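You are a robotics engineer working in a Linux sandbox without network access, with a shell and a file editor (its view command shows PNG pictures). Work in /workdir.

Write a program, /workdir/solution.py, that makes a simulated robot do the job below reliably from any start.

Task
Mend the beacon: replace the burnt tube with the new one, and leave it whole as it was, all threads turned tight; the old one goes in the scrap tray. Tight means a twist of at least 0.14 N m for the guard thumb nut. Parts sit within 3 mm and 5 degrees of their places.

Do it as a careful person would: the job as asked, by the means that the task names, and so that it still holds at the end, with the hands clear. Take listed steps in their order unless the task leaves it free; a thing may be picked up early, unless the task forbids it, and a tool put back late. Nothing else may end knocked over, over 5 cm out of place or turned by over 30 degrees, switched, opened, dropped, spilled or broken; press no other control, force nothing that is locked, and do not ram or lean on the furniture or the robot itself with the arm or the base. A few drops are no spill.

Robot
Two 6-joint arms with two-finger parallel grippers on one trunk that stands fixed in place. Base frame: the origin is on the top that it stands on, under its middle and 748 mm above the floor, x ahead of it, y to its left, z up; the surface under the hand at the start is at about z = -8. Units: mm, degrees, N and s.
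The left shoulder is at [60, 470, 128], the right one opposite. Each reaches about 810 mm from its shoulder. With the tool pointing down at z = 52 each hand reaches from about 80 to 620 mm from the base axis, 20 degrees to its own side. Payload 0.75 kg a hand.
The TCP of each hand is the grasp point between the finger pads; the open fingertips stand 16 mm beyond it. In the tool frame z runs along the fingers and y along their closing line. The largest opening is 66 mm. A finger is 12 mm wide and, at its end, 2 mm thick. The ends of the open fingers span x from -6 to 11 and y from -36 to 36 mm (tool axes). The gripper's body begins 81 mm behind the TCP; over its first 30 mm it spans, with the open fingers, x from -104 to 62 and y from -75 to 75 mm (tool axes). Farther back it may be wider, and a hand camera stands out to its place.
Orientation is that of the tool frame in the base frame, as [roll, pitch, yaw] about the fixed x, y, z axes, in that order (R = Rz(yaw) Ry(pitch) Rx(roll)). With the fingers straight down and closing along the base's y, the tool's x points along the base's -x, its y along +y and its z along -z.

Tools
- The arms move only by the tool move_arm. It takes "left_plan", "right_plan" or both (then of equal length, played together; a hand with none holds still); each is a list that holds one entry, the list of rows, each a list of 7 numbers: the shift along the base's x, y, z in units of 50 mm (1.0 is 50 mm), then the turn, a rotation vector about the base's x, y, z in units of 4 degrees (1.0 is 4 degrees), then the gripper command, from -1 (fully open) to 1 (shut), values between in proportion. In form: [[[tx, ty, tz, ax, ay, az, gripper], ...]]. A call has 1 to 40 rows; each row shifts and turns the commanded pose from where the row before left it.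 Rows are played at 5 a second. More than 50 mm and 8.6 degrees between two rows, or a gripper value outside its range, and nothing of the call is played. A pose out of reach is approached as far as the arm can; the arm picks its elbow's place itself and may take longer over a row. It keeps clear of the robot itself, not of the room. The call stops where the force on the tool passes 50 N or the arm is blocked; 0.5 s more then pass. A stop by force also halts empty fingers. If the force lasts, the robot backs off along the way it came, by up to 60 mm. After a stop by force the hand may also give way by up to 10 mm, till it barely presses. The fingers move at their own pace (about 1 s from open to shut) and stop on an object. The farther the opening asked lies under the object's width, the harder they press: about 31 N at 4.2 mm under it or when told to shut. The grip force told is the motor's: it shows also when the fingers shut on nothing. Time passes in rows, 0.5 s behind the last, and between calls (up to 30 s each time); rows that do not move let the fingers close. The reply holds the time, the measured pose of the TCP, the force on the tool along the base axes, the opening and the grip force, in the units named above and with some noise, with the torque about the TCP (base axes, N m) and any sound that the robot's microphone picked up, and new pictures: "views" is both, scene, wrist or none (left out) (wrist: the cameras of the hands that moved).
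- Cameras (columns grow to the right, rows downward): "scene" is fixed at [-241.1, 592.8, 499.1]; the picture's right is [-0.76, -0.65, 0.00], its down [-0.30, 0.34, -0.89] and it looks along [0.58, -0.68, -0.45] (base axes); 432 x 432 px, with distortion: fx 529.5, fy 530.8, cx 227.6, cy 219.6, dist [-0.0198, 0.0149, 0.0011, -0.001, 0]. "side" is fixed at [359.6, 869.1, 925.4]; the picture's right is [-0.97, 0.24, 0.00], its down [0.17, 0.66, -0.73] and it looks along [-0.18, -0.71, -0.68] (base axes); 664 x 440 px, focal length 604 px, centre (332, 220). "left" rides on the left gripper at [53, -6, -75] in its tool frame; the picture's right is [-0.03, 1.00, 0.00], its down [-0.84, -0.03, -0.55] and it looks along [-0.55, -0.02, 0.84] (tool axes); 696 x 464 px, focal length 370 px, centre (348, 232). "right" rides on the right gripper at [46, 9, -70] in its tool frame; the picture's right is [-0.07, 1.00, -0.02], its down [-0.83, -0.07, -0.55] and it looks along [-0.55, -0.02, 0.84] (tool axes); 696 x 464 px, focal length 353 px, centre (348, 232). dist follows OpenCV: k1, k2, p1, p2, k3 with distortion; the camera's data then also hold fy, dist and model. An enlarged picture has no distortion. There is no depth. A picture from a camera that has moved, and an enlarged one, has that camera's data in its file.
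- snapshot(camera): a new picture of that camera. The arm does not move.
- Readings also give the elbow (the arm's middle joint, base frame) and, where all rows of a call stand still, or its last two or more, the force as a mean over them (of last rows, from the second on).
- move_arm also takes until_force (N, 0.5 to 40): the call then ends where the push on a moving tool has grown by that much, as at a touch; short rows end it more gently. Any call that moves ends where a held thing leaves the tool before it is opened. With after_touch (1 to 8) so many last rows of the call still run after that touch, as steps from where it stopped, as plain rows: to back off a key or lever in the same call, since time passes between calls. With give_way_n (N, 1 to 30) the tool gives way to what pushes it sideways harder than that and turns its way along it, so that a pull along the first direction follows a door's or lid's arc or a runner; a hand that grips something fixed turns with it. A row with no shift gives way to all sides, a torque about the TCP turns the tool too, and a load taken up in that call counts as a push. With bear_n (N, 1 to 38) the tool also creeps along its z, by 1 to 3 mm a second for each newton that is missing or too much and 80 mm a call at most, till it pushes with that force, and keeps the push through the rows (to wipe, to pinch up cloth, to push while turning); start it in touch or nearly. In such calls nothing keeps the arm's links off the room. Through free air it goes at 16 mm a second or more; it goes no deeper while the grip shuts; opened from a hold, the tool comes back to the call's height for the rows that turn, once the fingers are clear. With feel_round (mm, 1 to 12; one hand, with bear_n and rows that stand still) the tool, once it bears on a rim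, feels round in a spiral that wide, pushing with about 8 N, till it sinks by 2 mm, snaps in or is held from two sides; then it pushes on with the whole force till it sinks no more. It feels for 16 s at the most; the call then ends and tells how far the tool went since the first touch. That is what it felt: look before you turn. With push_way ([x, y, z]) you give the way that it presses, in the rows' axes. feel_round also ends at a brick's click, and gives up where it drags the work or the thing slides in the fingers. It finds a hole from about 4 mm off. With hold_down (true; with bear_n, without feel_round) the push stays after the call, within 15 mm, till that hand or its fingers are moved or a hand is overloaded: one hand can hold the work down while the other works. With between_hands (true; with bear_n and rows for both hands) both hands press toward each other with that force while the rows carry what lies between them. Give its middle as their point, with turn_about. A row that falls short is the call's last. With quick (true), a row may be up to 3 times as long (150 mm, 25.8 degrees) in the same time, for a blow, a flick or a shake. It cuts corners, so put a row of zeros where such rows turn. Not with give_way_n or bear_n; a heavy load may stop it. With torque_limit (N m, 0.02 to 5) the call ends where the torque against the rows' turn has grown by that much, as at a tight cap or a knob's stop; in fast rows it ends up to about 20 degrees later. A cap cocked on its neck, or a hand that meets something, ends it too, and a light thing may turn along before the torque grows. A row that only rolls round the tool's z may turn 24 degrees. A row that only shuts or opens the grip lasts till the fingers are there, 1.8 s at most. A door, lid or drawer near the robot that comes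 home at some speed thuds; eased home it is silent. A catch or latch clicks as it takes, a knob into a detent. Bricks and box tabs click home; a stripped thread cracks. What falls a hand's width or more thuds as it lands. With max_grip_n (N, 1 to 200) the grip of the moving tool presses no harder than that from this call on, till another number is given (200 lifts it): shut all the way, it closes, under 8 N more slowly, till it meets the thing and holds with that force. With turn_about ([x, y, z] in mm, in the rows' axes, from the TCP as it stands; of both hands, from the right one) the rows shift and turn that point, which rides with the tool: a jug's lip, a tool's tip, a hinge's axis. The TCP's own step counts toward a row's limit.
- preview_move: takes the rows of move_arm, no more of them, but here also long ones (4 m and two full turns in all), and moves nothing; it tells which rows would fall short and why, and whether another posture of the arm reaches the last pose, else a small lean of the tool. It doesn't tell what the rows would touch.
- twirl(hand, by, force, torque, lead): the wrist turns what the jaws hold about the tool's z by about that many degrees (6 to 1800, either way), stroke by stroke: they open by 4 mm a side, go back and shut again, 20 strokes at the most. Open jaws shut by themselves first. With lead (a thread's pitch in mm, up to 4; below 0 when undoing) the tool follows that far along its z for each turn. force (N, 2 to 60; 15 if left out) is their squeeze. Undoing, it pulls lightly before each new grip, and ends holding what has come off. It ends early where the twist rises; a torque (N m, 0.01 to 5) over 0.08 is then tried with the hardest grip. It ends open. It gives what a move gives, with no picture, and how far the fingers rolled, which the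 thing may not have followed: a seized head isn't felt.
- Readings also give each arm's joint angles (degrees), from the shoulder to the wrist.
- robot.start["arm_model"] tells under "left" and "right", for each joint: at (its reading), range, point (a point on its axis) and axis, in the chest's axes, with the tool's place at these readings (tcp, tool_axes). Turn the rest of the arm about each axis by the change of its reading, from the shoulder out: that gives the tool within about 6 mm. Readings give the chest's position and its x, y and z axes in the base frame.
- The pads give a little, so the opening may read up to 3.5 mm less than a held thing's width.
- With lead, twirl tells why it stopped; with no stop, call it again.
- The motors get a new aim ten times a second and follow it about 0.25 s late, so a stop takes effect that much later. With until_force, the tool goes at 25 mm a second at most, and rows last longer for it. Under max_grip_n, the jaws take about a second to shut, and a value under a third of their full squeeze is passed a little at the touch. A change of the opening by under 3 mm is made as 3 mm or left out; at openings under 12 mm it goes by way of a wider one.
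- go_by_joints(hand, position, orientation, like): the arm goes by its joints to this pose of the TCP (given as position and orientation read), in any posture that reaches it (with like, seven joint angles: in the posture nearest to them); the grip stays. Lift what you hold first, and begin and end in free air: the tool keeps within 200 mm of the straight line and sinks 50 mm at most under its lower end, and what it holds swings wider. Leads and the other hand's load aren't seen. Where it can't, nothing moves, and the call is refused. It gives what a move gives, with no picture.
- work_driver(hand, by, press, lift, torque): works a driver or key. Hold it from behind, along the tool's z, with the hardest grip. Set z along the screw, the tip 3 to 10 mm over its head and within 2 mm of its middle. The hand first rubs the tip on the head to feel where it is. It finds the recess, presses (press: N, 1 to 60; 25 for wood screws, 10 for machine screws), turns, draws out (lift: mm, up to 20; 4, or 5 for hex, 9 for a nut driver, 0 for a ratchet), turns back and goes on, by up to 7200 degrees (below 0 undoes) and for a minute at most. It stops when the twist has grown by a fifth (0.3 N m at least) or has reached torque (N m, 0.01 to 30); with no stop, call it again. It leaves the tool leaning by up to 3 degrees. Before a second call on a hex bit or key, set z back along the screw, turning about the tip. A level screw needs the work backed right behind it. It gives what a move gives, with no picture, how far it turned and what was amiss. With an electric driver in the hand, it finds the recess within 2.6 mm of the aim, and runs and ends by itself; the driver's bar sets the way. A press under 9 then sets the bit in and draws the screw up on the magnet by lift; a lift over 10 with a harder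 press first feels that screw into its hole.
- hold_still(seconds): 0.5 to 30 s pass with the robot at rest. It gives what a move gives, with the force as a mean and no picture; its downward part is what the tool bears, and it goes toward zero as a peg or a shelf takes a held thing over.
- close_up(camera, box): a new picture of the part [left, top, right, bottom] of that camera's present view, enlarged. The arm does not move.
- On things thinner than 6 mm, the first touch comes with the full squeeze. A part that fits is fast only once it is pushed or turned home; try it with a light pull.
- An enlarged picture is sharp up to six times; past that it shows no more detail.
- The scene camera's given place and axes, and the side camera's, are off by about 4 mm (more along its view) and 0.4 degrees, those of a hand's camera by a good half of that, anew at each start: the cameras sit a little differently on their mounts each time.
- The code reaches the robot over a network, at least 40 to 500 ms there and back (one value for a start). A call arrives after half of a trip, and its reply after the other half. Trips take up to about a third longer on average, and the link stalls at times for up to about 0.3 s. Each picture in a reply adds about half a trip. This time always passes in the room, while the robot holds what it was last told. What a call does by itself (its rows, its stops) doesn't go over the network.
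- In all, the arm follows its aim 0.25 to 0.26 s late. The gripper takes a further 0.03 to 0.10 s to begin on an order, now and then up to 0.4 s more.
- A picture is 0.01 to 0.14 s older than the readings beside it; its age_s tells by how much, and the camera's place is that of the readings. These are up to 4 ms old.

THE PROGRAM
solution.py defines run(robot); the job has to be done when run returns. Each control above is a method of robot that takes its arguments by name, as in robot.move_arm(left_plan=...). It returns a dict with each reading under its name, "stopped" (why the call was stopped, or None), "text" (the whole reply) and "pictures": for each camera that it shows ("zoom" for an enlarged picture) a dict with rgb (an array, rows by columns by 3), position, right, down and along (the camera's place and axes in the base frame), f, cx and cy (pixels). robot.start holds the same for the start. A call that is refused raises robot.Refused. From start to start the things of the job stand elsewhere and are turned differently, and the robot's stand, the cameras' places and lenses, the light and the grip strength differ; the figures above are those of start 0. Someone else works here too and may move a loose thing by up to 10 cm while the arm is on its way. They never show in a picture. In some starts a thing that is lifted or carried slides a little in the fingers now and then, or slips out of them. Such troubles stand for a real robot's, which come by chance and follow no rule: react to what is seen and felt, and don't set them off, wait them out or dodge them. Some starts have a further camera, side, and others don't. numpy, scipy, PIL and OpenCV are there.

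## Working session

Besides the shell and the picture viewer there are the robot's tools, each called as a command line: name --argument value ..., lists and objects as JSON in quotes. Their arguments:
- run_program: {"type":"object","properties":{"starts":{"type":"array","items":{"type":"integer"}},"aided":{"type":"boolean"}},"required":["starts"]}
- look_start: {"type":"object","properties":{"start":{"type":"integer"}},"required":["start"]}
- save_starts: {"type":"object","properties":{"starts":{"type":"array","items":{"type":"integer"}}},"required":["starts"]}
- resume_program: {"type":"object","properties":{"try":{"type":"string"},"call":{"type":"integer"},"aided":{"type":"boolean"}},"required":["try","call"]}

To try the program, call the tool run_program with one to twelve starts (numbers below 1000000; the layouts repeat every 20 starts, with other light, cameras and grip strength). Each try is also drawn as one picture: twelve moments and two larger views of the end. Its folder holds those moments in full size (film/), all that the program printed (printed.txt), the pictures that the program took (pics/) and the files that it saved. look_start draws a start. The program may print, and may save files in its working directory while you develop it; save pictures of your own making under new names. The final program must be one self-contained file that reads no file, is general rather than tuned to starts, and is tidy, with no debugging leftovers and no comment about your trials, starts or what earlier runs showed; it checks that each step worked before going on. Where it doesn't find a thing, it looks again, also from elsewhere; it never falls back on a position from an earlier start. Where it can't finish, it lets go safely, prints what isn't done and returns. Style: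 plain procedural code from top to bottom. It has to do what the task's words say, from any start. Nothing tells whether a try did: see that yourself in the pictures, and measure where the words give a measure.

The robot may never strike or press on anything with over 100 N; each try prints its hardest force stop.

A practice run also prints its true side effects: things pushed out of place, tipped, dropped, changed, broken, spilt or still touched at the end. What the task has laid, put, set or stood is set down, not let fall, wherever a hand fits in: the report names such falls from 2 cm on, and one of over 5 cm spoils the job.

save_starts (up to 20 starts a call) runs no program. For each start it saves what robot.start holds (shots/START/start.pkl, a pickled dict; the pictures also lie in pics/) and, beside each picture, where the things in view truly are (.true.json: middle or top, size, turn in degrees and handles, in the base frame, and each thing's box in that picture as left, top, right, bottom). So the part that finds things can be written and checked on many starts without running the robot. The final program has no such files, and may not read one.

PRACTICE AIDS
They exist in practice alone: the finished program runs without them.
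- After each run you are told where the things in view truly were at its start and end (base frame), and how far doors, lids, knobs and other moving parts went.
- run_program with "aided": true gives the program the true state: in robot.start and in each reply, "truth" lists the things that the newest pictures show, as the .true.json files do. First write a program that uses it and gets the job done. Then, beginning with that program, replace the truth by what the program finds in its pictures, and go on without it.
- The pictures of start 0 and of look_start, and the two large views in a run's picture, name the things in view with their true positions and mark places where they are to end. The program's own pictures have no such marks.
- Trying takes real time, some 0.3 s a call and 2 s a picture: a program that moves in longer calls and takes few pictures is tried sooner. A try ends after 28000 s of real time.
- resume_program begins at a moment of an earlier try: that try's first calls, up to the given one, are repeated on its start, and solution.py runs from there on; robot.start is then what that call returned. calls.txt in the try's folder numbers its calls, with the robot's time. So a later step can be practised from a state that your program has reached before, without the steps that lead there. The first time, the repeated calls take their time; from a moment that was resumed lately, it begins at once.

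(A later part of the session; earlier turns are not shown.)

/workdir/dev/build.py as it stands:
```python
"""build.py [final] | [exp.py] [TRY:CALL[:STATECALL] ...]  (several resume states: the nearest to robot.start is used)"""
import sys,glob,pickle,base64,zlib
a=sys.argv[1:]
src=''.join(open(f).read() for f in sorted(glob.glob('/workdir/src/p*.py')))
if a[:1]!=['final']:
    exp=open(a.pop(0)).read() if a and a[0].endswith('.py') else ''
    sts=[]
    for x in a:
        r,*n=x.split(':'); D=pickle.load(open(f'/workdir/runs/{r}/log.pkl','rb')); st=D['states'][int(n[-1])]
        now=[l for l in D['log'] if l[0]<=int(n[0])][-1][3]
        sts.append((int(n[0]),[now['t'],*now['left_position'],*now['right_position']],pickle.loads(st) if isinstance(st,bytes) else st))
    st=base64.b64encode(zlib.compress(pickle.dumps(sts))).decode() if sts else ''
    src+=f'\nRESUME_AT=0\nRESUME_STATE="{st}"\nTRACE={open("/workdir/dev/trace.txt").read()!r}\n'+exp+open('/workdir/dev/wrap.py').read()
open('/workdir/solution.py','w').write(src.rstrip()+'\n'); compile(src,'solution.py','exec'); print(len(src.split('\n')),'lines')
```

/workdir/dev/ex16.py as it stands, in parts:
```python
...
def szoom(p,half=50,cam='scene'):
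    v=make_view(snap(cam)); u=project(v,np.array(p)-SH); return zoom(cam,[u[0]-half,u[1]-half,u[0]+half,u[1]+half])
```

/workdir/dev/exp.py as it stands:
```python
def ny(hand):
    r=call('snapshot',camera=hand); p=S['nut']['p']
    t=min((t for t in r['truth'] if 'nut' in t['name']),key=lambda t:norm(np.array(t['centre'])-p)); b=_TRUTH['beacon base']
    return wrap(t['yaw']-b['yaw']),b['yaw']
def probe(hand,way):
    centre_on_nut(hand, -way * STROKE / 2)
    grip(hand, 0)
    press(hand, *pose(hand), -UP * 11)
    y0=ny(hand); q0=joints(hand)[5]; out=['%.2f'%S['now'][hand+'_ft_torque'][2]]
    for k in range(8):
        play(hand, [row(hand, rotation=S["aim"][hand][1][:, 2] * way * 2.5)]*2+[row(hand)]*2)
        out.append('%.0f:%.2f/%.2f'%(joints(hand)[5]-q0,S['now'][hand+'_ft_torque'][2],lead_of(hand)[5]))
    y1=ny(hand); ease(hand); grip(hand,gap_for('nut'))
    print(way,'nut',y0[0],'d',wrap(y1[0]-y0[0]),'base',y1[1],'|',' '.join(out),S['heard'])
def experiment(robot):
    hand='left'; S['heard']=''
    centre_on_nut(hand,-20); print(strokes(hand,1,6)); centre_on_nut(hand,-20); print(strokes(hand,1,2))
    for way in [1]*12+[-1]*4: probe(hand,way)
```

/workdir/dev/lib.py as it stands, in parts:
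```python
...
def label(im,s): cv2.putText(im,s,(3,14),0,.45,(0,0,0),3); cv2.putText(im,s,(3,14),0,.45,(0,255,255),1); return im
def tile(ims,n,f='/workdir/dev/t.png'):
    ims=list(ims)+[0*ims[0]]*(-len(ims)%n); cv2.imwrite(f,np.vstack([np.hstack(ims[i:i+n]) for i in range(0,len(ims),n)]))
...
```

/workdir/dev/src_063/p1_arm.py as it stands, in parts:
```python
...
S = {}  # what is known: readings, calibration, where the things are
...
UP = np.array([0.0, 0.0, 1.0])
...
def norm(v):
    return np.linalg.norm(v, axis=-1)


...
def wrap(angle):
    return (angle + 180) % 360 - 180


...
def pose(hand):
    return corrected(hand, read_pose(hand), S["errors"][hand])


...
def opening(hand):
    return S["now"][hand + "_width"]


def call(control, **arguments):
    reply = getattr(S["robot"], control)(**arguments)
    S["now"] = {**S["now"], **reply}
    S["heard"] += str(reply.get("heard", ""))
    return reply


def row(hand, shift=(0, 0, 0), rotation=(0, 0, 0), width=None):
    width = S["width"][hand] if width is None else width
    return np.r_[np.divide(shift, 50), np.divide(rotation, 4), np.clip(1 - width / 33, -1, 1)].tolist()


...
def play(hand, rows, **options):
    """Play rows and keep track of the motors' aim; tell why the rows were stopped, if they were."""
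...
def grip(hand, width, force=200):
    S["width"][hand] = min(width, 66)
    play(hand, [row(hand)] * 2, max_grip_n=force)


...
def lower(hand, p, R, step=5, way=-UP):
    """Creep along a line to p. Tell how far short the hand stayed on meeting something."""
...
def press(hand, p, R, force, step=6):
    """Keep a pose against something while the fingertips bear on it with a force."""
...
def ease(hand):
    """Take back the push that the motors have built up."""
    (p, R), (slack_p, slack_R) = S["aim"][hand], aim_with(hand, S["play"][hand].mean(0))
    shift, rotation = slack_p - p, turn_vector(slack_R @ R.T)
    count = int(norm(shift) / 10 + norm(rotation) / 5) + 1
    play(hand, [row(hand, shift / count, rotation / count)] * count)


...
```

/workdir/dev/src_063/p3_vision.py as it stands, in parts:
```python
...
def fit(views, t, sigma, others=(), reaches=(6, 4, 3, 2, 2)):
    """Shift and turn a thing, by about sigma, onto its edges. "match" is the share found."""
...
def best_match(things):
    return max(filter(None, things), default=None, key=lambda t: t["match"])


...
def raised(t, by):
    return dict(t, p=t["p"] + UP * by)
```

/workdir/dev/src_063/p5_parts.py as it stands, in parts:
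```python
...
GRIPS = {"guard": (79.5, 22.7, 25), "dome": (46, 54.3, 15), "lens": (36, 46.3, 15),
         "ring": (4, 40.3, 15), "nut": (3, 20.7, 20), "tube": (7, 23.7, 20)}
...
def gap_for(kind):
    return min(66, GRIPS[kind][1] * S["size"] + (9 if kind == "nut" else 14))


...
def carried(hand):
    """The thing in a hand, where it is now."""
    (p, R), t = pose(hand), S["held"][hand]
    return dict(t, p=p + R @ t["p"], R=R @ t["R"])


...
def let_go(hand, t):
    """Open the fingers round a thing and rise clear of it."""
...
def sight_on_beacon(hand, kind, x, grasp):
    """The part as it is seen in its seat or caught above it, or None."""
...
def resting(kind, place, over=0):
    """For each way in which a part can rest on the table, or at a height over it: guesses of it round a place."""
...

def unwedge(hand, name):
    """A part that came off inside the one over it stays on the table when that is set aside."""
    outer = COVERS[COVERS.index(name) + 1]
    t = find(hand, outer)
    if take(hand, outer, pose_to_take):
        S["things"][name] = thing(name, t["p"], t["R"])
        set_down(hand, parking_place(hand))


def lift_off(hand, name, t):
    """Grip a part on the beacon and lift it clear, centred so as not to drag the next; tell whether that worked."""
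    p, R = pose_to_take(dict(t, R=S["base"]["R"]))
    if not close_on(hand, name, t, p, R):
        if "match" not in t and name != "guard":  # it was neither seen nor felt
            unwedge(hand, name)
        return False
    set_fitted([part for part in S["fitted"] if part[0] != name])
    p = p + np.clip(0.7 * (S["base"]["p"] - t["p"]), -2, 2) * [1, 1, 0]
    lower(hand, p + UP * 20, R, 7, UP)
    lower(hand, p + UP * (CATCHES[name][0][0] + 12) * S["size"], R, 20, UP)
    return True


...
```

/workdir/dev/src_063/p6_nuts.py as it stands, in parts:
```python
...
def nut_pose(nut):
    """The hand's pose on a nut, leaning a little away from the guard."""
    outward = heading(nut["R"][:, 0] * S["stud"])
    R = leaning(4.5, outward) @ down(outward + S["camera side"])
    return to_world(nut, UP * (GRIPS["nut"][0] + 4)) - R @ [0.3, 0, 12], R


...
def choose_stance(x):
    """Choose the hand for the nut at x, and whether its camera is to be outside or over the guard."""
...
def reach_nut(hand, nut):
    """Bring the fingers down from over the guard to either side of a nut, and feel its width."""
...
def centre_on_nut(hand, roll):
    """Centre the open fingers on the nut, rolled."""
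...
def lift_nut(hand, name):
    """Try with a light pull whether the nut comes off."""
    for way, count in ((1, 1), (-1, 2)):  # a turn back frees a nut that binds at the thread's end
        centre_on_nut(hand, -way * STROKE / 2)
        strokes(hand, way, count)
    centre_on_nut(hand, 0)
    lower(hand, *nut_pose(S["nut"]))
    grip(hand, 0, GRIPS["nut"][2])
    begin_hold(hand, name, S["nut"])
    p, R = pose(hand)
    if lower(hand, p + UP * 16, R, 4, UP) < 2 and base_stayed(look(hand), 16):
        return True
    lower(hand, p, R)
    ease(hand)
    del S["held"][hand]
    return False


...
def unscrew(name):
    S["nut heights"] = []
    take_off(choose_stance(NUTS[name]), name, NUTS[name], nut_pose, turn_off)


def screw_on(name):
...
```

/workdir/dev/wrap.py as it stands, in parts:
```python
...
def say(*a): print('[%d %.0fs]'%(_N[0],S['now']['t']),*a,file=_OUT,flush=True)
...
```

```bash
cd /workdir && sed -n 128,250p src/p4_table.py; head -c 2500 runs/053_start121/printed.txt; cat dev/trace.txt; cat dev/wrap.py
```

```text
# ------------------------------------------------------------- calibration

def whole_beacon(p, R):
    return dict(thing("base", p, R), shape=assembly(S["fitted"]))


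def sight_beacon(views):
    """Find the whole beacon by its amber dome; give the views that agree on it, each with its fit."""
    found = []
    for view in views:
        hue = hues(view)
        amber = ndimage.binary_closing((hue[..., 0] > 0.3) & (hue[..., 1] > 0.7), iterations=4)
        for blob in blobs(amber, 400)[:3]:
            guess = whole_beacon(at_height(view, blob.mean(0), 75) - UP * 45, np.eye(3))
            t = search(view, spun(guess, range(-180, 0, 9)), [20, 20, 0], [9, 9, 15, 3, 3, 5],
                       [view["fingers"]])
            if t["match"] > 0.5 and shown(view, t) > 0.4:
                found.append((view, t))
    if not found:
        return []
    best = max(found, key=lambda pair: pair[1]["match"] * shown(*pair))[1]
    found = [(view, t if t["R"][:, 0] @ best["R"][:, 0] > 0 else dict(t, R=t["R"] @ yawed(180)))
             for view, t in found]
    return [(view, t) for view, t in found
            if norm(t["p"] - best["p"]) < 90 and t["R"][:, 0] @ best["R"][:, 0] > 0.97]


def calibrate(sightings):
    """Find both arms' errors, and the beacon's place and size, from views of it and of the fingers."""
    def unpack(x):
        base = dict(whole_beacon(x[30:33], yawed(x[33])), size=1 + x[34])
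        return dict(left=x[:15], right=x[15:30]), base

    def misses(x, pairs):
        errors, base = unpack(x)
        result = []
        for view, on_base, points, targets, normals, _ in pairs:
            aim_camera(view, errors[view["hand"]])
            pixels = project(view, to_world(base if on_base else view["fingers"], points))
            result.append(((targets - pixels) * normals).sum(1))
        return np.concatenate(result)

    arm_sigma = [1.5, 1.5, 1.5, 3, 3, 3, 1, 1, 1, 2.2, 2.2, 2.2, 0.2, 0.2, 0.2]
    sigma = np.array(arm_sigma * 2 + [1e4, 1e4, 1e4, 1e4, 0.03])
    x = np.r_[np.zeros(30), sightings[-1][1]["p"], heading(sightings[-1][1]["R"][:, 0]), 0]
    fits = [(view, True, dict(t)) for view, t in sightings]
    for view in S["finger views"]:
        fits.append((view, False, fit([dict(view, fingers=NOTHING)], view["fingers"], [3, 3, 3, 0, 0, 0],
                                      reaches=(14, 10, 6, 4, 3, 2))))
    for reach, spreads in ((3, (50, 10, 3, 1)), (3, (1, 1)), (2, (0.7, 0.7))):
        pairs = []
        for view, on_base, t in fits:
            E = edges(view, t, [view["fingers"]] * on_base)
            points, pixels, normals, way, weights = match_edges(view, E, reach)
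            pairs.append((view, on_base, to_local(t, points), pixels + normals * way[:, None], normals, weights))
        weights = np.concatenate([pair[-1] for pair in pairs])
        for spread in spreads:
            now = misses(x, pairs)
            J = np.array([now - misses(x + nudge, pairs) for nudge in np.eye(len(x)) / 1000]).T * 1000
            x += robust_step(J, now, weights * max(spread, 1) ** 2, spread, x, sigma)
        left = misses(x, pairs)
        errors, base = unpack(x)
        fits = [(view, on_base, base if on_base else view["fingers"]) for view, on_base, _ in fits]
    S.update(errors=errors, size=base["size"], base=base, level=base["p"][2])
    S["things"]["base"] = base
    return np.mean(abs(left[weights > 0]) < 1)


def close_sightings(hand, count):
    """See the beacon from near by, in postures as unlike one another as there is room for."""
    heights, target = height_map(), S["base"]["p"] + UP * 20
    home = heading(SHOULDER[hand] - target)
    turns = [leaning(lean, home + side) @ down(yaw) for lean in (0, 15, 30, 45)
             for side in (-60, -30, 0, 30, 60) for yaw in home + np.arange(-100, 101, 25)]
    poses = [(facing(target, R, distance), R) for R in turns for distance in (215, 270)]
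    poses = [(p, R) for p, R in poses if p[2] > target[2] + 125 and hardship(hand, heights, p, R) == 0]
    postures = np.array([joints_for(hand, *pair) for pair in poses]).reshape(-1, 6) * [1, 2, 2, 1.5, 1.5, 0.6]
    chosen = [postures[:, 1].argmax()] if poses else []
    while 0 < len(chosen) < count:
        chosen.append(norm(postures[:, None] - postures[chosen]).min(1).argmax())
    sightings = []
    for i in sorted(set(chosen), key=lambda i: postures[i, 5]):
        if not sightings:
            move(hand, (poses[i][0] + HOME[hand] * [1, 1, 1.3]) / 2, down(180), 45)
        move(hand, *poses[i], 40)
        view = look(hand)
        t = search(view, [S["base"]], [20, 20, 0], [9, 9, 9, 3, 3, 3], [view["fingers"]])
        sightings.append((view, t))
    move(hand, (pose(hand)[0] + HOME[hand] * [1, 1, 1.3]) / 2, down(180), 45)
    move(hand, HOME[hand], down(180), 45)
    return [(view, t) for view, t in sightings if t["match"] > 0.45]


def take_bearings():
    """Survey the table, calibrate the arms on the beacon and give the views."""
    views = survey()
    sightings = sight_beacon(views)
    if not sightings:
        views += survey(60)
        sightings = sight_beacon(views)
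    if not sightings:
        raise RuntimeError("the beacon was not found")
    S["finger views"] = views[2::3]
    calibrate(sightings)
    carve([aim_camera(view, S["errors"][view["hand"]]) for view in views])
    sightings = [(view, S["base"]) for view, _ in sightings]
    S["main"] = min(HANDS, key=lambda hand: norm(SHOULDER[hand] - S["base"]["p"]))
    for hand in HANDS:
        closer = close_sightings(hand, 6 if hand == S["main"] else 4)
        sightings += closer
        views += [view for view, _ in closer]
    if calibrate(sightings) < 0.6:
        raise RuntimeError("the views of the beacon do not agree")
    arrow = [sum(sample(view["image"], project(view, to_world(S["base"], [0, y, 0]))).sum()
                 for view, _ in sightings) for y in (-43.5, 43.5)]
    if arrow[1] > arrow[0]:  # the base's -y is the side with the white arrow
        S["base"]["R"] = S["base"]["R"] @ yawed(180)
    return [aim_camera(view, S["errors"][view["hand"]]) for view in views]

look_round* stand_up* pick_up look_closely find_tray take_off* pull_tube* scrap_tube* put_on* screw_on* turn_tight* turn_off spin sight_on_beacon sink find lift_nut wrench push_home find_base choose_stance
 tug unwedge tighten

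# ======== development wrapper (not part of the final program)
import pickle as _pk, copy as _cp, traceback as _tb, time as _tm
np.set_printoptions(precision=2, suppress=True, linewidth=200)
_LOG=[]; _VIEWS=[]; _FITS=[]; _STATES={}; _N=[RESUME_AT]; _TRUTH={}
_call0,_look0,_fit0,_search0=call,look,fit,search
def _small(S): return {k:v for k,v in S.items() if k not in('robot','now','views','finger views')}
def _snap(x): return {k:_snap(v) for k,v in x.items()} if isinstance(x,dict) else x
_T0=_tm.time()
def call(control,**k):
    if _tm.time()-_T0>5000 or S["now"]["t"]>4800: raise KeyError('dev time cap')
    _STATES.setdefault(_N[0],_snap(_small(S)))
    r=_call0(control,**k); _N[0]+=1
    _LOG.append((_N[0],control,k,{a:b for a,b in S['now'].items() if a not in('pictures','arm_model')}))
    if r.get('heard') or r['stopped']: say('  !',r.get('heard',''),(r['stopped'] or '')[:70],[S['now'][h+'_ft_torque'][2] for h in HANDS])
    for t in r.get('truth',[]): _TRUTH[t['name']]=t
    _LOG[-1][3]['lead']=_cp.deepcopy(S.get('play')); _LOG[-1][3]['goal']=_GOAL.pop() if _GOAL else None
    return r
_GOAL=[]; _move0=move
def move(hand,p,R,step=30):
    _GOAL[:]=[(np.array(p,float),R)]; return _move0(hand,p,R,step)
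def look(hand):
    v=_look0(hand); v['id']=len(_VIEWS); v['n']=_N[0]
    _VIEWS.append({**{k:x for k,x in v.items() if k not in('image','hues')},'png':cv2.imencode('.png',S['now']['pictures'][hand]['rgb'])[1],'width':opening(hand),'truth':S['now'].get('truth')})
    return v
_depth=[0]
def _note(views,t,others):
    if not _depth[0]:
        who=[f.name for f in _tb.extract_stack()[:-2]][-3:]
        for v in views: _FITS.append(dict(view=v.get('id'),n=v.get('n'),kind=t.get('kind'),p=t['p'],R=t['R'],size=t['size'],match=t['match'],who=who,C=v['C'],VR=v['R'],px=project(v,edges(v,t,[*others,v['fingers']])[:,:3]).astype(np.float32)))
def fit(views,t,sigma,others=(),*a,**k):
    r=_fit0(views,t,sigma,others,*a,**k)
    if a: return r
    pass; _note(views,r,others); return r
def search(view,g,span,sigma,others=(),tries=4):
    _depth[0]+=1
    try: r=_search0(view,g,span,sigma,others,tries)
    finally: _depth[0]-=1
    _note([view],r,others); return r
_OUT=open('say.txt','w')
def say(*a): print('[%d %.0fs]'%(_N[0],S['now']['t']),*a,file=_OUT,flush=True)
def show(h,tag=''):
    r=S['now']; say(tag,pose(h)[0],'F',r[h+'_ft_force'],r[h+'_ft_torque'],'w',r[h+'_width'],r[h+'_grasp_force'],r['stopped'] or '')
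def tr(*names):
    r=call('snapshot',camera='scene')
    for t in r.get('truth',[]):
        if not names or any(n in t['name'] for n in names): print('      T',t['name'],t.get('centre'),t['yaw'],t.get('tilt'),t.get('foot_top_z'))
def szoom(p,half=40,cam='scene'):
    c=call('snapshot',camera=cam)['pictures'][cam]; d=np.array(p)-c['position']; u=np.array([d@c['right'],d@c['down']])/(d@c['along'])*c['f']+[c['cx'],c['cy']]
    call('close_up',camera=cam,box=[int(x) for x in(u[0]-half,u[1]-half,u[0]+half,u[1]+half)])
def mark(tag=''):
    _STATES[_N[0]]=_snap(_small(S)); say('MARK',tag)
def _brief(x):
    if isinstance(x,dict) and 'p' in x: return '<%s %s yaw %.1f tilt %.1f m %.2f>'%(x.get('kind'),x['p'].round(1),heading(x['R'][:,0]),tilt(x['R']),x.get('match',-1))
    if isinstance(x,dict): return '{..}'
    if isinstance(x,np.ndarray): return str(x.round(2)) if x.ndim==1 and x.size<16 else 'A'
    if isinstance(x,(list,tuple)): return '('+' '.join(_brief(y) for y in x[:3])+')'
    if isinstance(x,float): return '%.2f'%x
    return str(x)
def _trace(name,marks):
    f=globals()[name]
    def g(*a,**k):
        if marks: mark(name+_brief(a))
        r=f(*a,**k); say(' '*2+name+_brief(a),'->',_brief(r)); return r
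    globals()[name]=g
for _n in TRACE.split():
    if _n.strip('*') in globals(): _trace(_n.strip('*'),_n.endswith('*'))
_run0=globals().get('run')
def run(robot):
    t0=_tm.time()
    try:
        if RESUME_STATE:
            import base64,zlib
            r0=robot.start; _N[0],_,st=min(_pk.loads(zlib.decompress(base64.b64decode(RESUME_STATE))),key=lambda s:norm(np.array(s[1])-[r0['t'],*r0['left_position'],*r0['right_position']]))
            S.update(st); S.setdefault('failed',[]); S['robot']=robot; S['now']=robot.start; S['things']['base']=S['base']
        (globals().get('experiment') or _run0)(robot)
    except Exception as e: say(_tb.format_exc()); print(repr(e)[:200],[f.name for f in _tb.extract_tb(e.__traceback__)][-3:])
    mark('end'); say('real',_tm.time()-t0,'cpu',_tm.process_time())
    _pk.dump(dict(log=_LOG,views=_VIEWS,fits=_FITS,states=_STATES),open('log.pkl','wb'))
```

```bash
cd /workdir && cat > dev/nutdepth.py <<'E'

_job0=job
def job(): return _job0()[:4]
_sn0=sight_nut
def sight_nut(hand):
    _sn0(hand); p,R=pose(hand)
    say('nut over top %.1f'%(S['nut']['p'][2]-S['level']),'in tool',R.T@(S['nut']['p']-p),'m %.2f'%S['nut']['match'])
_bs0=base_stayed
def base_stayed(view,rise):
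    h=view['hand']; p,R=pose(h); t=carried(h)
    u=best_match(fit([view],raised(t,dz),[3,3,3,0,0,0]) for dz in (-3,0,3,6,9))
    print('size %.3f'%S['size'],'true %.3f'%(_TRUTH['beacon base']['size'][0]/159.4),'cam',S['errors'][h][9:12],'held',S['held'][h]['p'],'seen',R.T@(u['p']-p),'%.2f'%u['match'],'w',opening(h),S['light grip'])
    szoom(t['p']+UP*5,12)
    return _bs0(view,rise)
E
python dev/build.py dev/nutdepth.py
```

```text
2347 lines
```

run_program --starts '[221,210,211,212,213,214]' --aided true

```text
start 221: the program ran to its end; ended at 748 s after 445 calls; force stops 0; side effects: none; picture: runs/065_start221/film.png
truly, at the start (base frame, mm): beacon base middle [228.0, -30.0, 27.0], turned -59.0 degrees; new tube middle [270.0, 100.0, 14.0], turned -37.0 degrees; amber dome middle [228.0, -30.0, 69.0], turned -59.0 degrees; wire guard middle [228.0, -30.0, 82.0], turned -59.0 degrees; guard thumb nut middle [199.0, 20.0, 46.0], turned -59.0 degrees; guard thumb nut middle [258.0, -80.0, 46.0], turned -59.0 degrees; scrap top [277.0, -273.0, 3.0], turned -95.0 degrees; leaflet middle [478.0, 108.0, 141.0], turned -92.0 degrees; scrap tray middle [277.0, -273.0, 16.0], turned -95.0 degrees; alarm clock middle [495.0, -515.0, 72.0], turned -116.0 degrees; spare tube holder middle [266.0, 338.0, 9.0], turned -55.0 degrees
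truly, at the end (base frame, mm): beacon base middle [226.0, -32.0, 27.0], turned -60.0 degrees; new tube middle [0.0, -168.0, 29.0], turned -5.0 degrees; amber dome middle [226.0, -32.0, 69.0], turned -60.0 degrees; wire guard middle [226.0, -32.0, 82.0], turned -60.0 degrees; guard thumb nut middle [294.0, -141.0, 6.0], turned 8.0 degrees; guard thumb nut middle [145.0, -111.0, 6.0], turned -113.0 degrees; scrap top [277.0, -273.0, 3.0], turned -95.0 degrees; scrap tray middle [277.0, -273.0, 16.0], turned -95.0 degrees; spare tube holder middle [266.0, 338.0, 9.0], turned -55.0 degrees; fuse bin middle [444.0, 512.0, 64.0], turned -108.0 degrees; alarm clock middle [495.0, -515.0, 72.0], turned -116.0 degrees; leaflet middle [478.0, 108.0, 141.0], turned -92.0 degrees
size 0.965 true 0.966 cam [1.39 3.06 5.4 ] held [ 0.52  0.   16.67] seen [ 1.72 -0.02 15.42] 0.81 w 18.1 18.4
size 0.965 true 0.966 cam [1.39 3.06 5.4 ] held [ 0.71  0.   17.22] seen [ 0.19  0.14 17.07] 0.83 w 17.9 18.4

start 210: the program ran to its end; ended at 610 s after 351 calls; force stops 0; side effects: none; picture: runs/065_start210/film.png
truly, at the start (base frame, mm): beacon base middle [285.0, 94.0, 27.0], turned -120.0 degrees; new tube middle [257.0, 206.0, 14.0], turned -46.0 degrees; amber dome middle [285.0, 94.0, 73.0], turned -117.0 degrees; wire guard middle [285.0, 94.0, 87.0], turned -120.0 degrees; guard thumb nut middle [316.0, 148.0, 49.0], turned -120.0 degrees; guard thumb nut middle [254.0, 40.0, 50.0], turned -166.0 degrees; scrap top [229.0, -145.0, 2.0], turned -171.0 degrees; leaflet middle [512.0, -22.0, 139.0], turned -107.0 degrees; scrap tray middle [229.0, -145.0, 14.0], turned -171.0 degrees; spare tube holder middle [380.0, 284.0, 8.0], turned -45.0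 degrees; fuse bin middle [634.0, 415.0, 61.0], turned -82.0 degrees
truly, at the end (base frame, mm): beacon base middle [285.0, 93.0, 27.0], turned -121.0 degrees; new tube middle [145.0, 107.0, 30.0], turned 17.0 degrees; amber dome middle [286.0, 93.0, 73.0], turned -119.0 degrees; wire guard middle [285.0, 93.0, 87.0], turned -121.0 degrees; guard thumb nut middle [239.0, 219.0, 5.0], turned -11.0 degrees; guard thumb nut middle [193.0, 174.0, 5.0], turned 174.0 degrees; scrap top [229.0, -145.0, 2.0], turned -171.0 degrees; spare tube holder middle [380.0, 284.0, 8.0], turned -45.0 degrees; alarm clock middle [426.0, -568.0, 76.0], turned -172.0 degrees; scrap tray middle [229.0, -145.0, 14.0], turned -171.0 degrees; fuse bin middle [634.0, 415.0, 61.0], turned -82.0 degrees; leaflet middle [512.0, -22.0, 139.0], turned -107.0 degrees
size 1.034 true 1.035 cam [-0.08 -0.4  -0.36] held [ 1.82  0.   17.32] seen [ 1.4   0.13 17.91] 0.81 w 20.7 19.9
size 1.034 true 1.035 cam [-0.08 -0.4  -0.36] held [-0.05  0.   17.07] seen [-0.32 -0.28 17.37] 0.87 w 19.3 19.9

start 211: the program ran to its end; ended at 577 s after 325 calls; force stops 0; side effects: none; picture: runs/065_start211/film.png
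truly, at the start (base frame, mm): beacon base middle [186.0, 166.0, 24.0], turned -29.0 degrees; new tube middle [340.0, 215.0, 11.0], turned 32.0 degrees; amber dome middle [186.0, 166.0, 67.0], turned -29.0 degrees; wire guard middle [186.0, 166.0, 81.0], turned -29.0 degrees; guard thumb nut middle [134.0, 195.0, 46.0], turned 172.0 degrees; guard thumb nut middle [238.0, 137.0, 45.0], turned 85.0 degrees; scrap top [249.0, -52.0, 0.0], turned -121.0 degrees; alarm clock middle [438.0, -503.0, 68.0], turned -100.0 degrees; spare tube holder middle [365.0, 357.0, 6.0], turned -71.0 degrees; fuse bin middle [562.0, 530.0, 59.0], turned -97.0 degrees
truly, at the end (base frame, mm): beacon base middle [192.0, 168.0, 24.0], turned -35.0 degrees; new tube middle [14.0, 171.0, 27.0], turned -169.0 degrees; amber dome middle [191.0, 167.0, 67.0], turned -34.0 degrees; wire guard middle [192.0, 167.0, 81.0], turned -35.0 degrees; guard thumb nut middle [152.0, 70.0, 3.0], turned -51.0 degrees; guard thumb nut middle [288.0, 222.0, 3.0], turned 172.0 degrees; scrap top [249.0, -52.0, 0.0], turned -121.0 degrees; spare tube holder middle [365.0, 357.0, 6.0], turned -71.0 degrees; alarm clock middle [438.0, -503.0, 68.0], turned -100.0 degrees; fuse bin middle [562.0, 530.0, 59.0], turned -97.0 degrees; scrap tray middle [249.0, -52.0, 13.0], turned -121.0 degrees
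size 0.991 true 0.991 cam [-0.39  2.36  1.75] held [-0.16 -0.   18.47] seen [-0.31  0.69 18.44] 0.79 w 19.6 17.5
size 0.991 true 0.991 cam [-0.39  2.36  1.75] held [ 0.14  0.   17.35] seen [ 0.17  0.52 18.18] 0.89 w 19.2 17.5

start 212: the program ran to its end; ended at 580 s after 338 calls; force stops 0; side effects: none; picture: runs/065_start212/film.png
truly, at the start (base frame, mm): beacon base middle [226.0, 201.0, 22.0], turned -91.0 degrees; new tube middle [235.0, 488.0, 9.0], turned 43.0 degrees; amber dome middle [226.0, 201.0, 64.0], turned -91.0 degrees; wire guard middle [226.0, 201.0, 78.0], turned -91.0 degrees; guard thumb nut middle [228.0, 260.0, 42.0], turned -91.0 degrees; guard thumb nut middle [225.0, 143.0, 44.0], turned -55.0 degrees; scrap top [193.0, 9.0, -2.0], turned -158.0 degrees; scrap tray middle [193.0, 9.0, 11.0], turned -158.0 degrees; leaflet middle [513.0, 115.0, 123.0], turned -77.0 degrees; spare tube holder middle [290.0, 399.0, 32.0], turned -138.0 degrees; fuse bin middle [440.0, 617.0, 54.0], turned -95.0 degrees
truly, at the end (base frame, mm): beacon base middle [227.0, 202.0, 22.0], turned -93.0 degrees; new tube middle [73.0, 150.0, 24.0], turned -169.0 degrees; amber dome middle [226.0, 202.0, 64.0], turned -93.0 degrees; wire guard middle [226.0, 201.0, 78.0], turned -94.0 degrees; guard thumb nut middle [333.0, 229.0, 1.0], turned -56.0 degrees; guard thumb nut middle [124.0, 104.0, 1.0], turned -69.0 degrees; scrap top [193.0, 9.0, -2.0], turned -158.0 degrees; spare tube holder middle [290.0, 399.0, 32.0], turned -138.0 degrees; fuse bin middle [440.0, 617.0, 54.0], turned -95.0 degrees; leaflet middle [513.0, 115.0, 123.0], turned -77.0 degrees; alarm clock middle [649.0, -322.0, 75.0], turned -82.0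 degrees
size 0.971 true 0.979 cam [-1.   -0.66  5.27] held [-0.45  0.   17.54] seen [-0.21  0.03 17.23] 0.86 w 19.5 18.4
size 0.971 true 0.979 cam [-1.   -0.66  5.27] held [ 0.16  0.   17.15] seen [-0.24  0.17 17.47] 0.75 w 18.2 18.7

start 213: the program ran to its end; ended at 728 s after 382 calls; force stops 0; side effects: none; picture: runs/065_start213/film.png
truly, at the start (base frame, mm): beacon base middle [201.0, 54.0, 25.0], turned -129.0 degrees; new tube middle [185.0, 323.0, 12.0], turned 40.0 degrees; amber dome middle [201.0, 54.0, 69.0], turned -129.0 degrees; wire guard middle [201.0, 54.0, 83.0], turned -129.0 degrees; guard thumb nut middle [239.0, 101.0, 46.0], turned -129.0 degrees; guard thumb nut middle [163.0, 7.0, 46.0], turned -129.0 degrees; scrap top [381.0, -252.0, 1.0], turned -86.0 degrees; spare tube holder middle [452.0, 353.0, 36.0], turned -52.0 degrees; scrap tray middle [381.0, -252.0, 15.0], turned -86.0 degrees; leaflet middle [567.0, -15.0, 135.0], turned -94.0 degrees
truly, at the end (base frame, mm): beacon base middle [199.0, 57.0, 25.0], turned -134.0 degrees; new tube middle [296.0, 171.0, 28.0], turned 73.0 degrees; amber dome middle [199.0, 56.0, 69.0], turned -134.0 degrees; wire guard middle [199.0, 57.0, 83.0], turned -134.0 degrees; guard thumb nut middle [96.0, 102.0, 4.0], turned 13.0 degrees; guard thumb nut middle [139.0, 145.0, 4.0], turned -39.0 degrees; scrap top [381.0, -252.0, 1.0], turned -86.0 degrees; spare tube holder middle [452.0, 353.0, 36.0], turned -52.0 degrees; scrap tray middle [381.0, -252.0, 15.0], turned -86.0 degrees; alarm clock middle [522.0, -498.0, 70.0], turned -89.0 degrees; fuse bin middle [605.0, 526.0, 61.0], turned -44.0 degrees
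size 1.000 true 1.004 cam [-3.82  0.34  8.85] held [ 1.03 -0.   17.95] seen [ 0.91  0.26 17.96] 0.82 w 19.2 19.099999999999998
size 1.000 true 1.004 cam [-3.82  0.34  8.85] held [-0.33  0.   17.73] seen [ 0.19  0.25 17.55] 0.83 w 19.9 19.099999999999998

start 214: the program ran to its end; ended at 742 s after 437 calls; force stops 0; side effects: none; picture: runs/065_start214/film.png
truly, at the start (base frame, mm): beacon base middle [298.0, 183.0, 24.0], turned -96.0 degrees; new tube middle [370.0, -48.0, 11.0], turned -75.0 degrees; amber dome middle [298.0, 184.0, 69.0], turned -96.0 degrees; wire guard middle [298.0, 183.0, 83.0], turned -96.0 degrees; guard thumb nut middle [305.0, 244.0, 47.0], turned 127.0 degrees; guard thumb nut middle [291.0, 121.0, 45.0], turned -96.0 degrees; scrap top [305.0, -173.0, -2.0], turned -64.0 degrees; spare tube holder middle [478.0, 242.0, 5.0], turned -123.0 degrees; alarm clock middle [546.0, -604.0, 67.0], turned -112.0 degrees; scrap tray middle [305.0, -173.0, 11.0], turned -64.0 degrees; fuse bin middle [613.0, 464.0, 56.0], turned -91.0 degrees
truly, at the end (base frame, mm): beacon base middle [295.0, 182.0, 24.0], turned -95.0 degrees; new tube middle [124.0, 108.0, 27.0], turned 3.0 degrees; amber dome middle [295.0, 184.0, 69.0], turned -96.0 degrees; wire guard middle [295.0, 183.0, 83.0], turned -96.0 degrees; guard thumb nut middle [179.0, 207.0, 2.0], turned 157.0 degrees; guard thumb nut middle [182.0, 145.0, 2.0], turned 99.0 degrees; scrap top [305.0, -173.0, -2.0], turned -64.0 degrees; scrap tray middle [305.0, -173.0, 11.0], turned -64.0 degrees; spare tube holder middle [478.0, 242.0, 5.0], turned -123.0 degrees; leaflet middle [576.0, -124.0, 125.0], turned -103.0 degrees; fuse bin middle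 [613.0, 464.0, 56.0], turned -91.0 degrees; alarm clock middle [546.0, -604.0, 67.0], turned -112.0 degrees
size 1.023 true 1.029 cam [ 1.05 -1.05  4.05] held [-0.72  0.   18.19] seen [-1.07 -0.75 18.11] 0.81 w 20.6 19.7
size 1.023 true 1.029 cam [ 1.05 -1.05  4.05] held [ 0.58 -0.   18.01] seen [-0.45 -0.82 19.56] 0.59 w 19.2 19.7
size 1.023 true 1.029 cam [ 1.05 -1.05  4.05] held [ 0.58  0.   18.48] seen [ 0.35 -0.77 19.01] 0.79 w 20.6 19.7
```

```bash
cd /workdir && python dev/build.py final; python - <<'E'
exec(open('/workdir/dev/lib.py').read())
fs=sorted(glob.glob('runs/065_*/pics/*zoom*.png'))
print(fs)
tile([label(cv2.resize((255*(cv2.imread(f)/255.)**0.6).astype(np.uint8),(300,300)),f.split('/')[1]) for f in fs],5)
E
```

```text
2250 lines
['runs/065_start210/pics/257_zoom.png', 'runs/065_start210/pics/376_zoom.png', 'runs/065_start211/pics/240_zoom.png', 'runs/065_start211/pics/347_zoom.png', 'runs/065_start212/pics/227_zoom.png', 'runs/065_start212/pics/360_zoom.png', 'runs/065_start213/pics/279_zoom.png', 'runs/065_start213/pics/409_zoom.png', 'runs/065_start214/pics/290_zoom.png', 'runs/065_start214/pics/418_zoom.png', 'runs/065_start214/pics/465_zoom.png', 'runs/065_start221/pics/307_zoom.png', 'runs/065_start221/pics/472_zoom.png']
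```

View /workdir/dev/t.png

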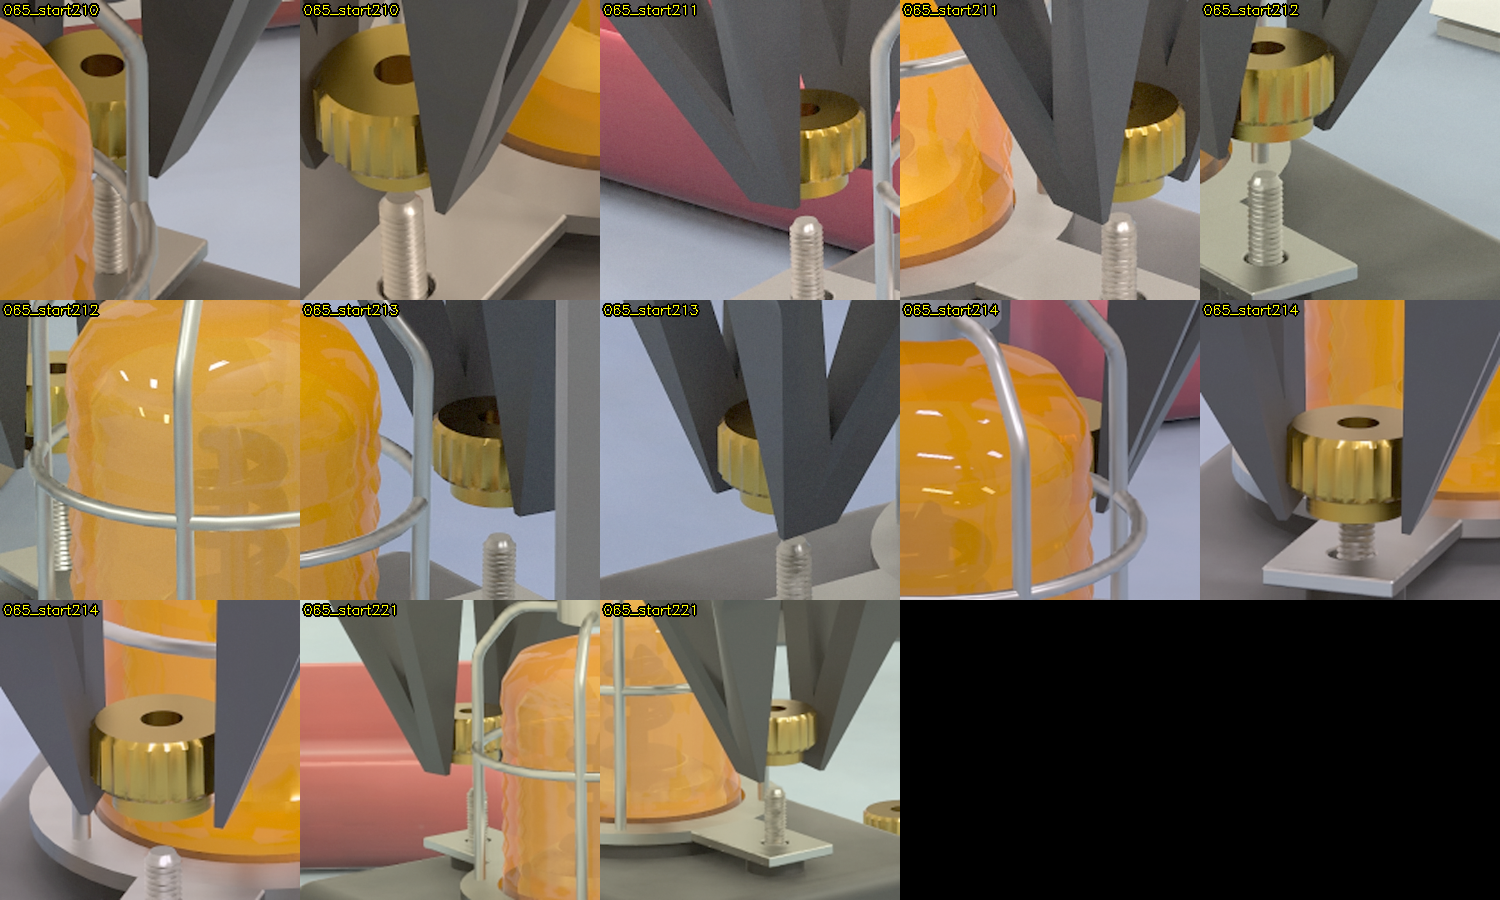

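```bash
cd /workdir && cat dev/endcheck.py; grep -h -B1 "wrench" runs/065_*/say.txt | grep "nut over" | head -30; grep -h "nut over" runs/065_*/say.txt | sed 's/.*in tool \[//; s/\].*//' | awk '{print int($3+0.5)}' | sort -n | uniq -c | tr '\n' ';'
```

```text
def ny(hand):
    r=call('snapshot',camera=hand); p=S['nut']['p']
    n=[t for t in r['truth'] if 'nut' in t['name']]; b=_TRUTH['beacon base']
    t=min(n,key=lambda t:norm(np.array(t['centre'])-p))
    return wrap(t['yaw']-b['yaw']),b['yaw']
def endcheck():
    for h in HANDS: grip(h,66)
    views=take_bearings(); out=[]
    for v in views[12:]:
        b=fit([v],S['base'],[3,3,3,1,1,1]); keep=S['base']; S['base']=b
        b=fit([v],dict(b,shape=SHAPES['base']),[2,2,2,1,1,1],[seated('dome'),seated('guard')]+[seated('nut',x) for x in STUDS]); S['base']=b
        d=fit([v],seated('dome'),[3,3,0,0,0,0],[seated('guard')]); S['base']=keep
        if b['match']>.5 and d['match']>.45: out.append((d['p']-b['p'])[:2])
    print('dome off',np.median(out,0),'sd',np.std(out,0),len(out))
    for x in STUDS:
        hand=choose_stance(x); reach_nut(hand,sight_on_beacon(hand,'nut',x,nut_pose)); res=[]
        for k in range(2):
            centre_on_nut(hand,20); y0=ny(hand); grip(hand,0); press(hand,*pose(hand),-UP*11)
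            step=S['aim'][hand][1][:,2]*-1
            for i in range(10):
                play(hand,[row(hand,rotation=step)]*4); tq=-S['now'][hand+'_ft_torque'][2]; y=ny(hand)
                res.append('%d/%.2f'%(wrap(y[0]-y0[0]),tq))
            ease(hand); grip(hand,gap_for('nut')); res.append('| b%d |'%wrap(y[1]-y0[1]))
        print(hand,x,' '.join(res)); let_go(hand,S['nut'])
def job(): return [('check',endcheck)]
[132 214s] nut over top 9.0 in tool [ 0.88  0.29 21.22] m 0.79
[251 416s] nut over top 8.0 in tool [ 0.72  1.03 20.67] m 0.78
[134 204s] nut over top 7.1 in tool [-3.03  0.02 19.28] m 0.83
[237 408s] nut over top 9.0 in tool [ 0.71  0.06 20.41] m 0.81
[114 191s] nut over top 7.8 in tool [-2.07 -0.34 21.29] m 0.80
[225 375s] nut over top 6.7 in tool [ 0.67  0.65 22.02] m 0.74
[135 214s] nut over top 7.3 in tool [ 1.28 -0.2  20.02] m 0.76
[271 489s] nut over top 7.2 in tool [ 1.04  1.44 21.03] m 0.76
[140 218s] nut over top 6.2 in tool [-1.03 -0.22 21.66] m 0.79
[282 475s] nut over top 8.3 in tool [ 2.33 -0.04 21.12] m 0.74
[179 280s] nut over top 7.0 in tool [ 0.58 -0.12 20.09] m 0.74
[298 500s] nut over top 6.5 in tool [ 0.88  0.09 20.49] m 0.72
```

```bash
cd /workdir && cat dev/ed.py && python - <<'E'
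import re
f='src/p6_nuts.py'; s=open(f).read()
old='''    lower(hand, *nut_pose(S["nut"]))
    grip(hand, 0, GRIPS["nut"][2])'''
new='''    lower(hand, *nut_pose(raised(S["nut"], 2.5)))
    grip(hand, 0, GRIPS["nut"][2])'''
assert old in s; open(f,'w').write(s.replace(old,new))
f='src/p5_parts.py'; s=open(f).read()
old='''        if "match" not in t and name != "guard":  # it was neither seen nor felt
            unwedge(hand, name)
        return False
'''
new='''        if "match" not in t:  # it was neither seen nor felt
            track_down(hand, name)
        return False
'''
assert old in s; s=s.replace(old,new)
old='''def unwedge(hand, name):
    """A part that came off inside the one over it stays on the table when that is set aside."""
    outer'''
new='''def track_down(hand, name):
    """A part has come off with the one before it: it lies near the last nut, or stands inside the cover over it."""
    if name == "guard":
        S["things"][name] = dict(resting(name, S["things"]["second nut"]["p"])[0][0], R=S["base"]["R"])
        return
    outer'''
assert old in s; s=s.replace(old,new); open(f,'w').write(s)
E
sed -i 's/unwedge/track_down/' dev/trace.txt
cat > dev/tight2.py <<'E'

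_UPBY=[3]
def turning_pose(nut): return nut_pose(raised(nut,_UPBY[0]))
def ny(hand):
    r=call('snapshot',camera=hand); p=S['nut']['p']
    n=[t for t in r['truth'] if 'nut' in t['name']]; b=_TRUTH['beacon base']
    t=min(n,key=lambda t:norm(np.array(t['centre'])-p))
    return wrap(t['yaw']-b['yaw']),b['yaw']
_t0=tighten; _w0=wrench; _TW=[]
def wrench(hand,way,*a,**k):
    if way<0: return _w0(hand,way,*a,**k)
    y0=ny(hand); r=_w0(hand,way,*a,**k); y=ny(hand)
    _TW.append('%d/%.2f'%(-wrap(y[0]-y0[0]),r)+('b%d'%wrap(y0[1]-y[1]))*int(abs(wrap(y0[1]-y[1]))>1)); return r
def tighten(hand):
    _TW.append('|'); _t0(hand); szoom(S['nut']['p']+UP*5,12)
def cycle(name,up):
    _UPBY[0]=up; _TW.clear(); t0=S['now']['t']; unscrew(name); t1=S['now']['t']; screw_on(name)
    print(name[0],'up',up,'%d+%ds'%(t1-t0,S['now']['t']-t1),' '.join(_TW))
def undo(x):
    _UPBY[0]=6
    hand=choose_stance(x); reach_nut(hand,sight_on_beacon(hand,'nut',x,nut_pose)); res=[]; peak=0; gone=0
    for k in range(3):
        centre_on_nut(hand,20); y0=ny(hand); grip(hand,0); press(hand,*pose(hand),-UP*11)
        step=S['aim'][hand][1][:,2]*-1; tqs=[]
        for i in range(20):
            play(hand,[row(hand,rotation=step)]*2); tqs.append(-S['now'][hand+'_ft_torque'][2])
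        y=ny(hand); ease(hand); grip(hand,gap_for('nut'))
        res.append('%d max %.2f end %.2f b%d;'%(wrap(y[0]-y0[0]),max(tqs),np.mean(tqs[-3:]),wrap(y[1]-y0[1])))
    print('  undo',x,' '.join(res)); let_go(hand,S['nut'])
def job():
    a=int(abs(S['now']['left_position'][0])*10)%2
    return [('look',look_round),('c1',cycle,'first nut',(3,5)[a]),('c2',cycle,'second nut',(5,3)[a]),('u1',undo,60),('u2',undo,-60)]
E
python dev/build.py dev/tight2.py
```

```text
"""helpers to edit src by function name"""
import re,glob
def _find(name):
    for f in sorted(glob.glob('/workdir/src/p*.py')):
        s=open(f).read(); m=re.search(r'^def %s\(.*?(?=^\S|\Z)'%name,s.replace('\ndef %s('%name,'\ndef %s('%name),flags=re.S|re.M)
        if m: return f,s,m
    raise KeyError(name)
def put(text,after=None):
    """replace each def in text (or insert it after the previous one / `after`)"""
    for block in re.split(r'\n\n\n(?=def )',text.strip('\n')):
        name=re.match(r'def (\w+)',block)[1]
        try:
            f,s,m=_find(name); tail=m[0][len(m[0].rstrip('\n')):]; s=s[:m.start()]+block+tail+s[m.end():]
        except KeyError:
            f,s,m=_find(after); e=m.start()+len(m[0].rstrip('\n')); s=s[:e]+'\n\n\n'+block+s[e:]
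        open(f,'w').write(s); after=name
def drop(*names):
    for name in names:
        f,s,m=_find(name); s=s[:m.start()]+s[m.end():]; open(f,'w').write(s.rstrip('\n')+'\n')
def sub(a,b):
    hits=[f for f in glob.glob('/workdir/src/p*.py') if a in open(f).read()]
    assert len(hits)==1 and open(hits[0]).read().count(a)==1,(a,hits)
    s=open(hits[0]).read(); open(hits[0],'w').write(s.replace(a,b))
2368 lines
```

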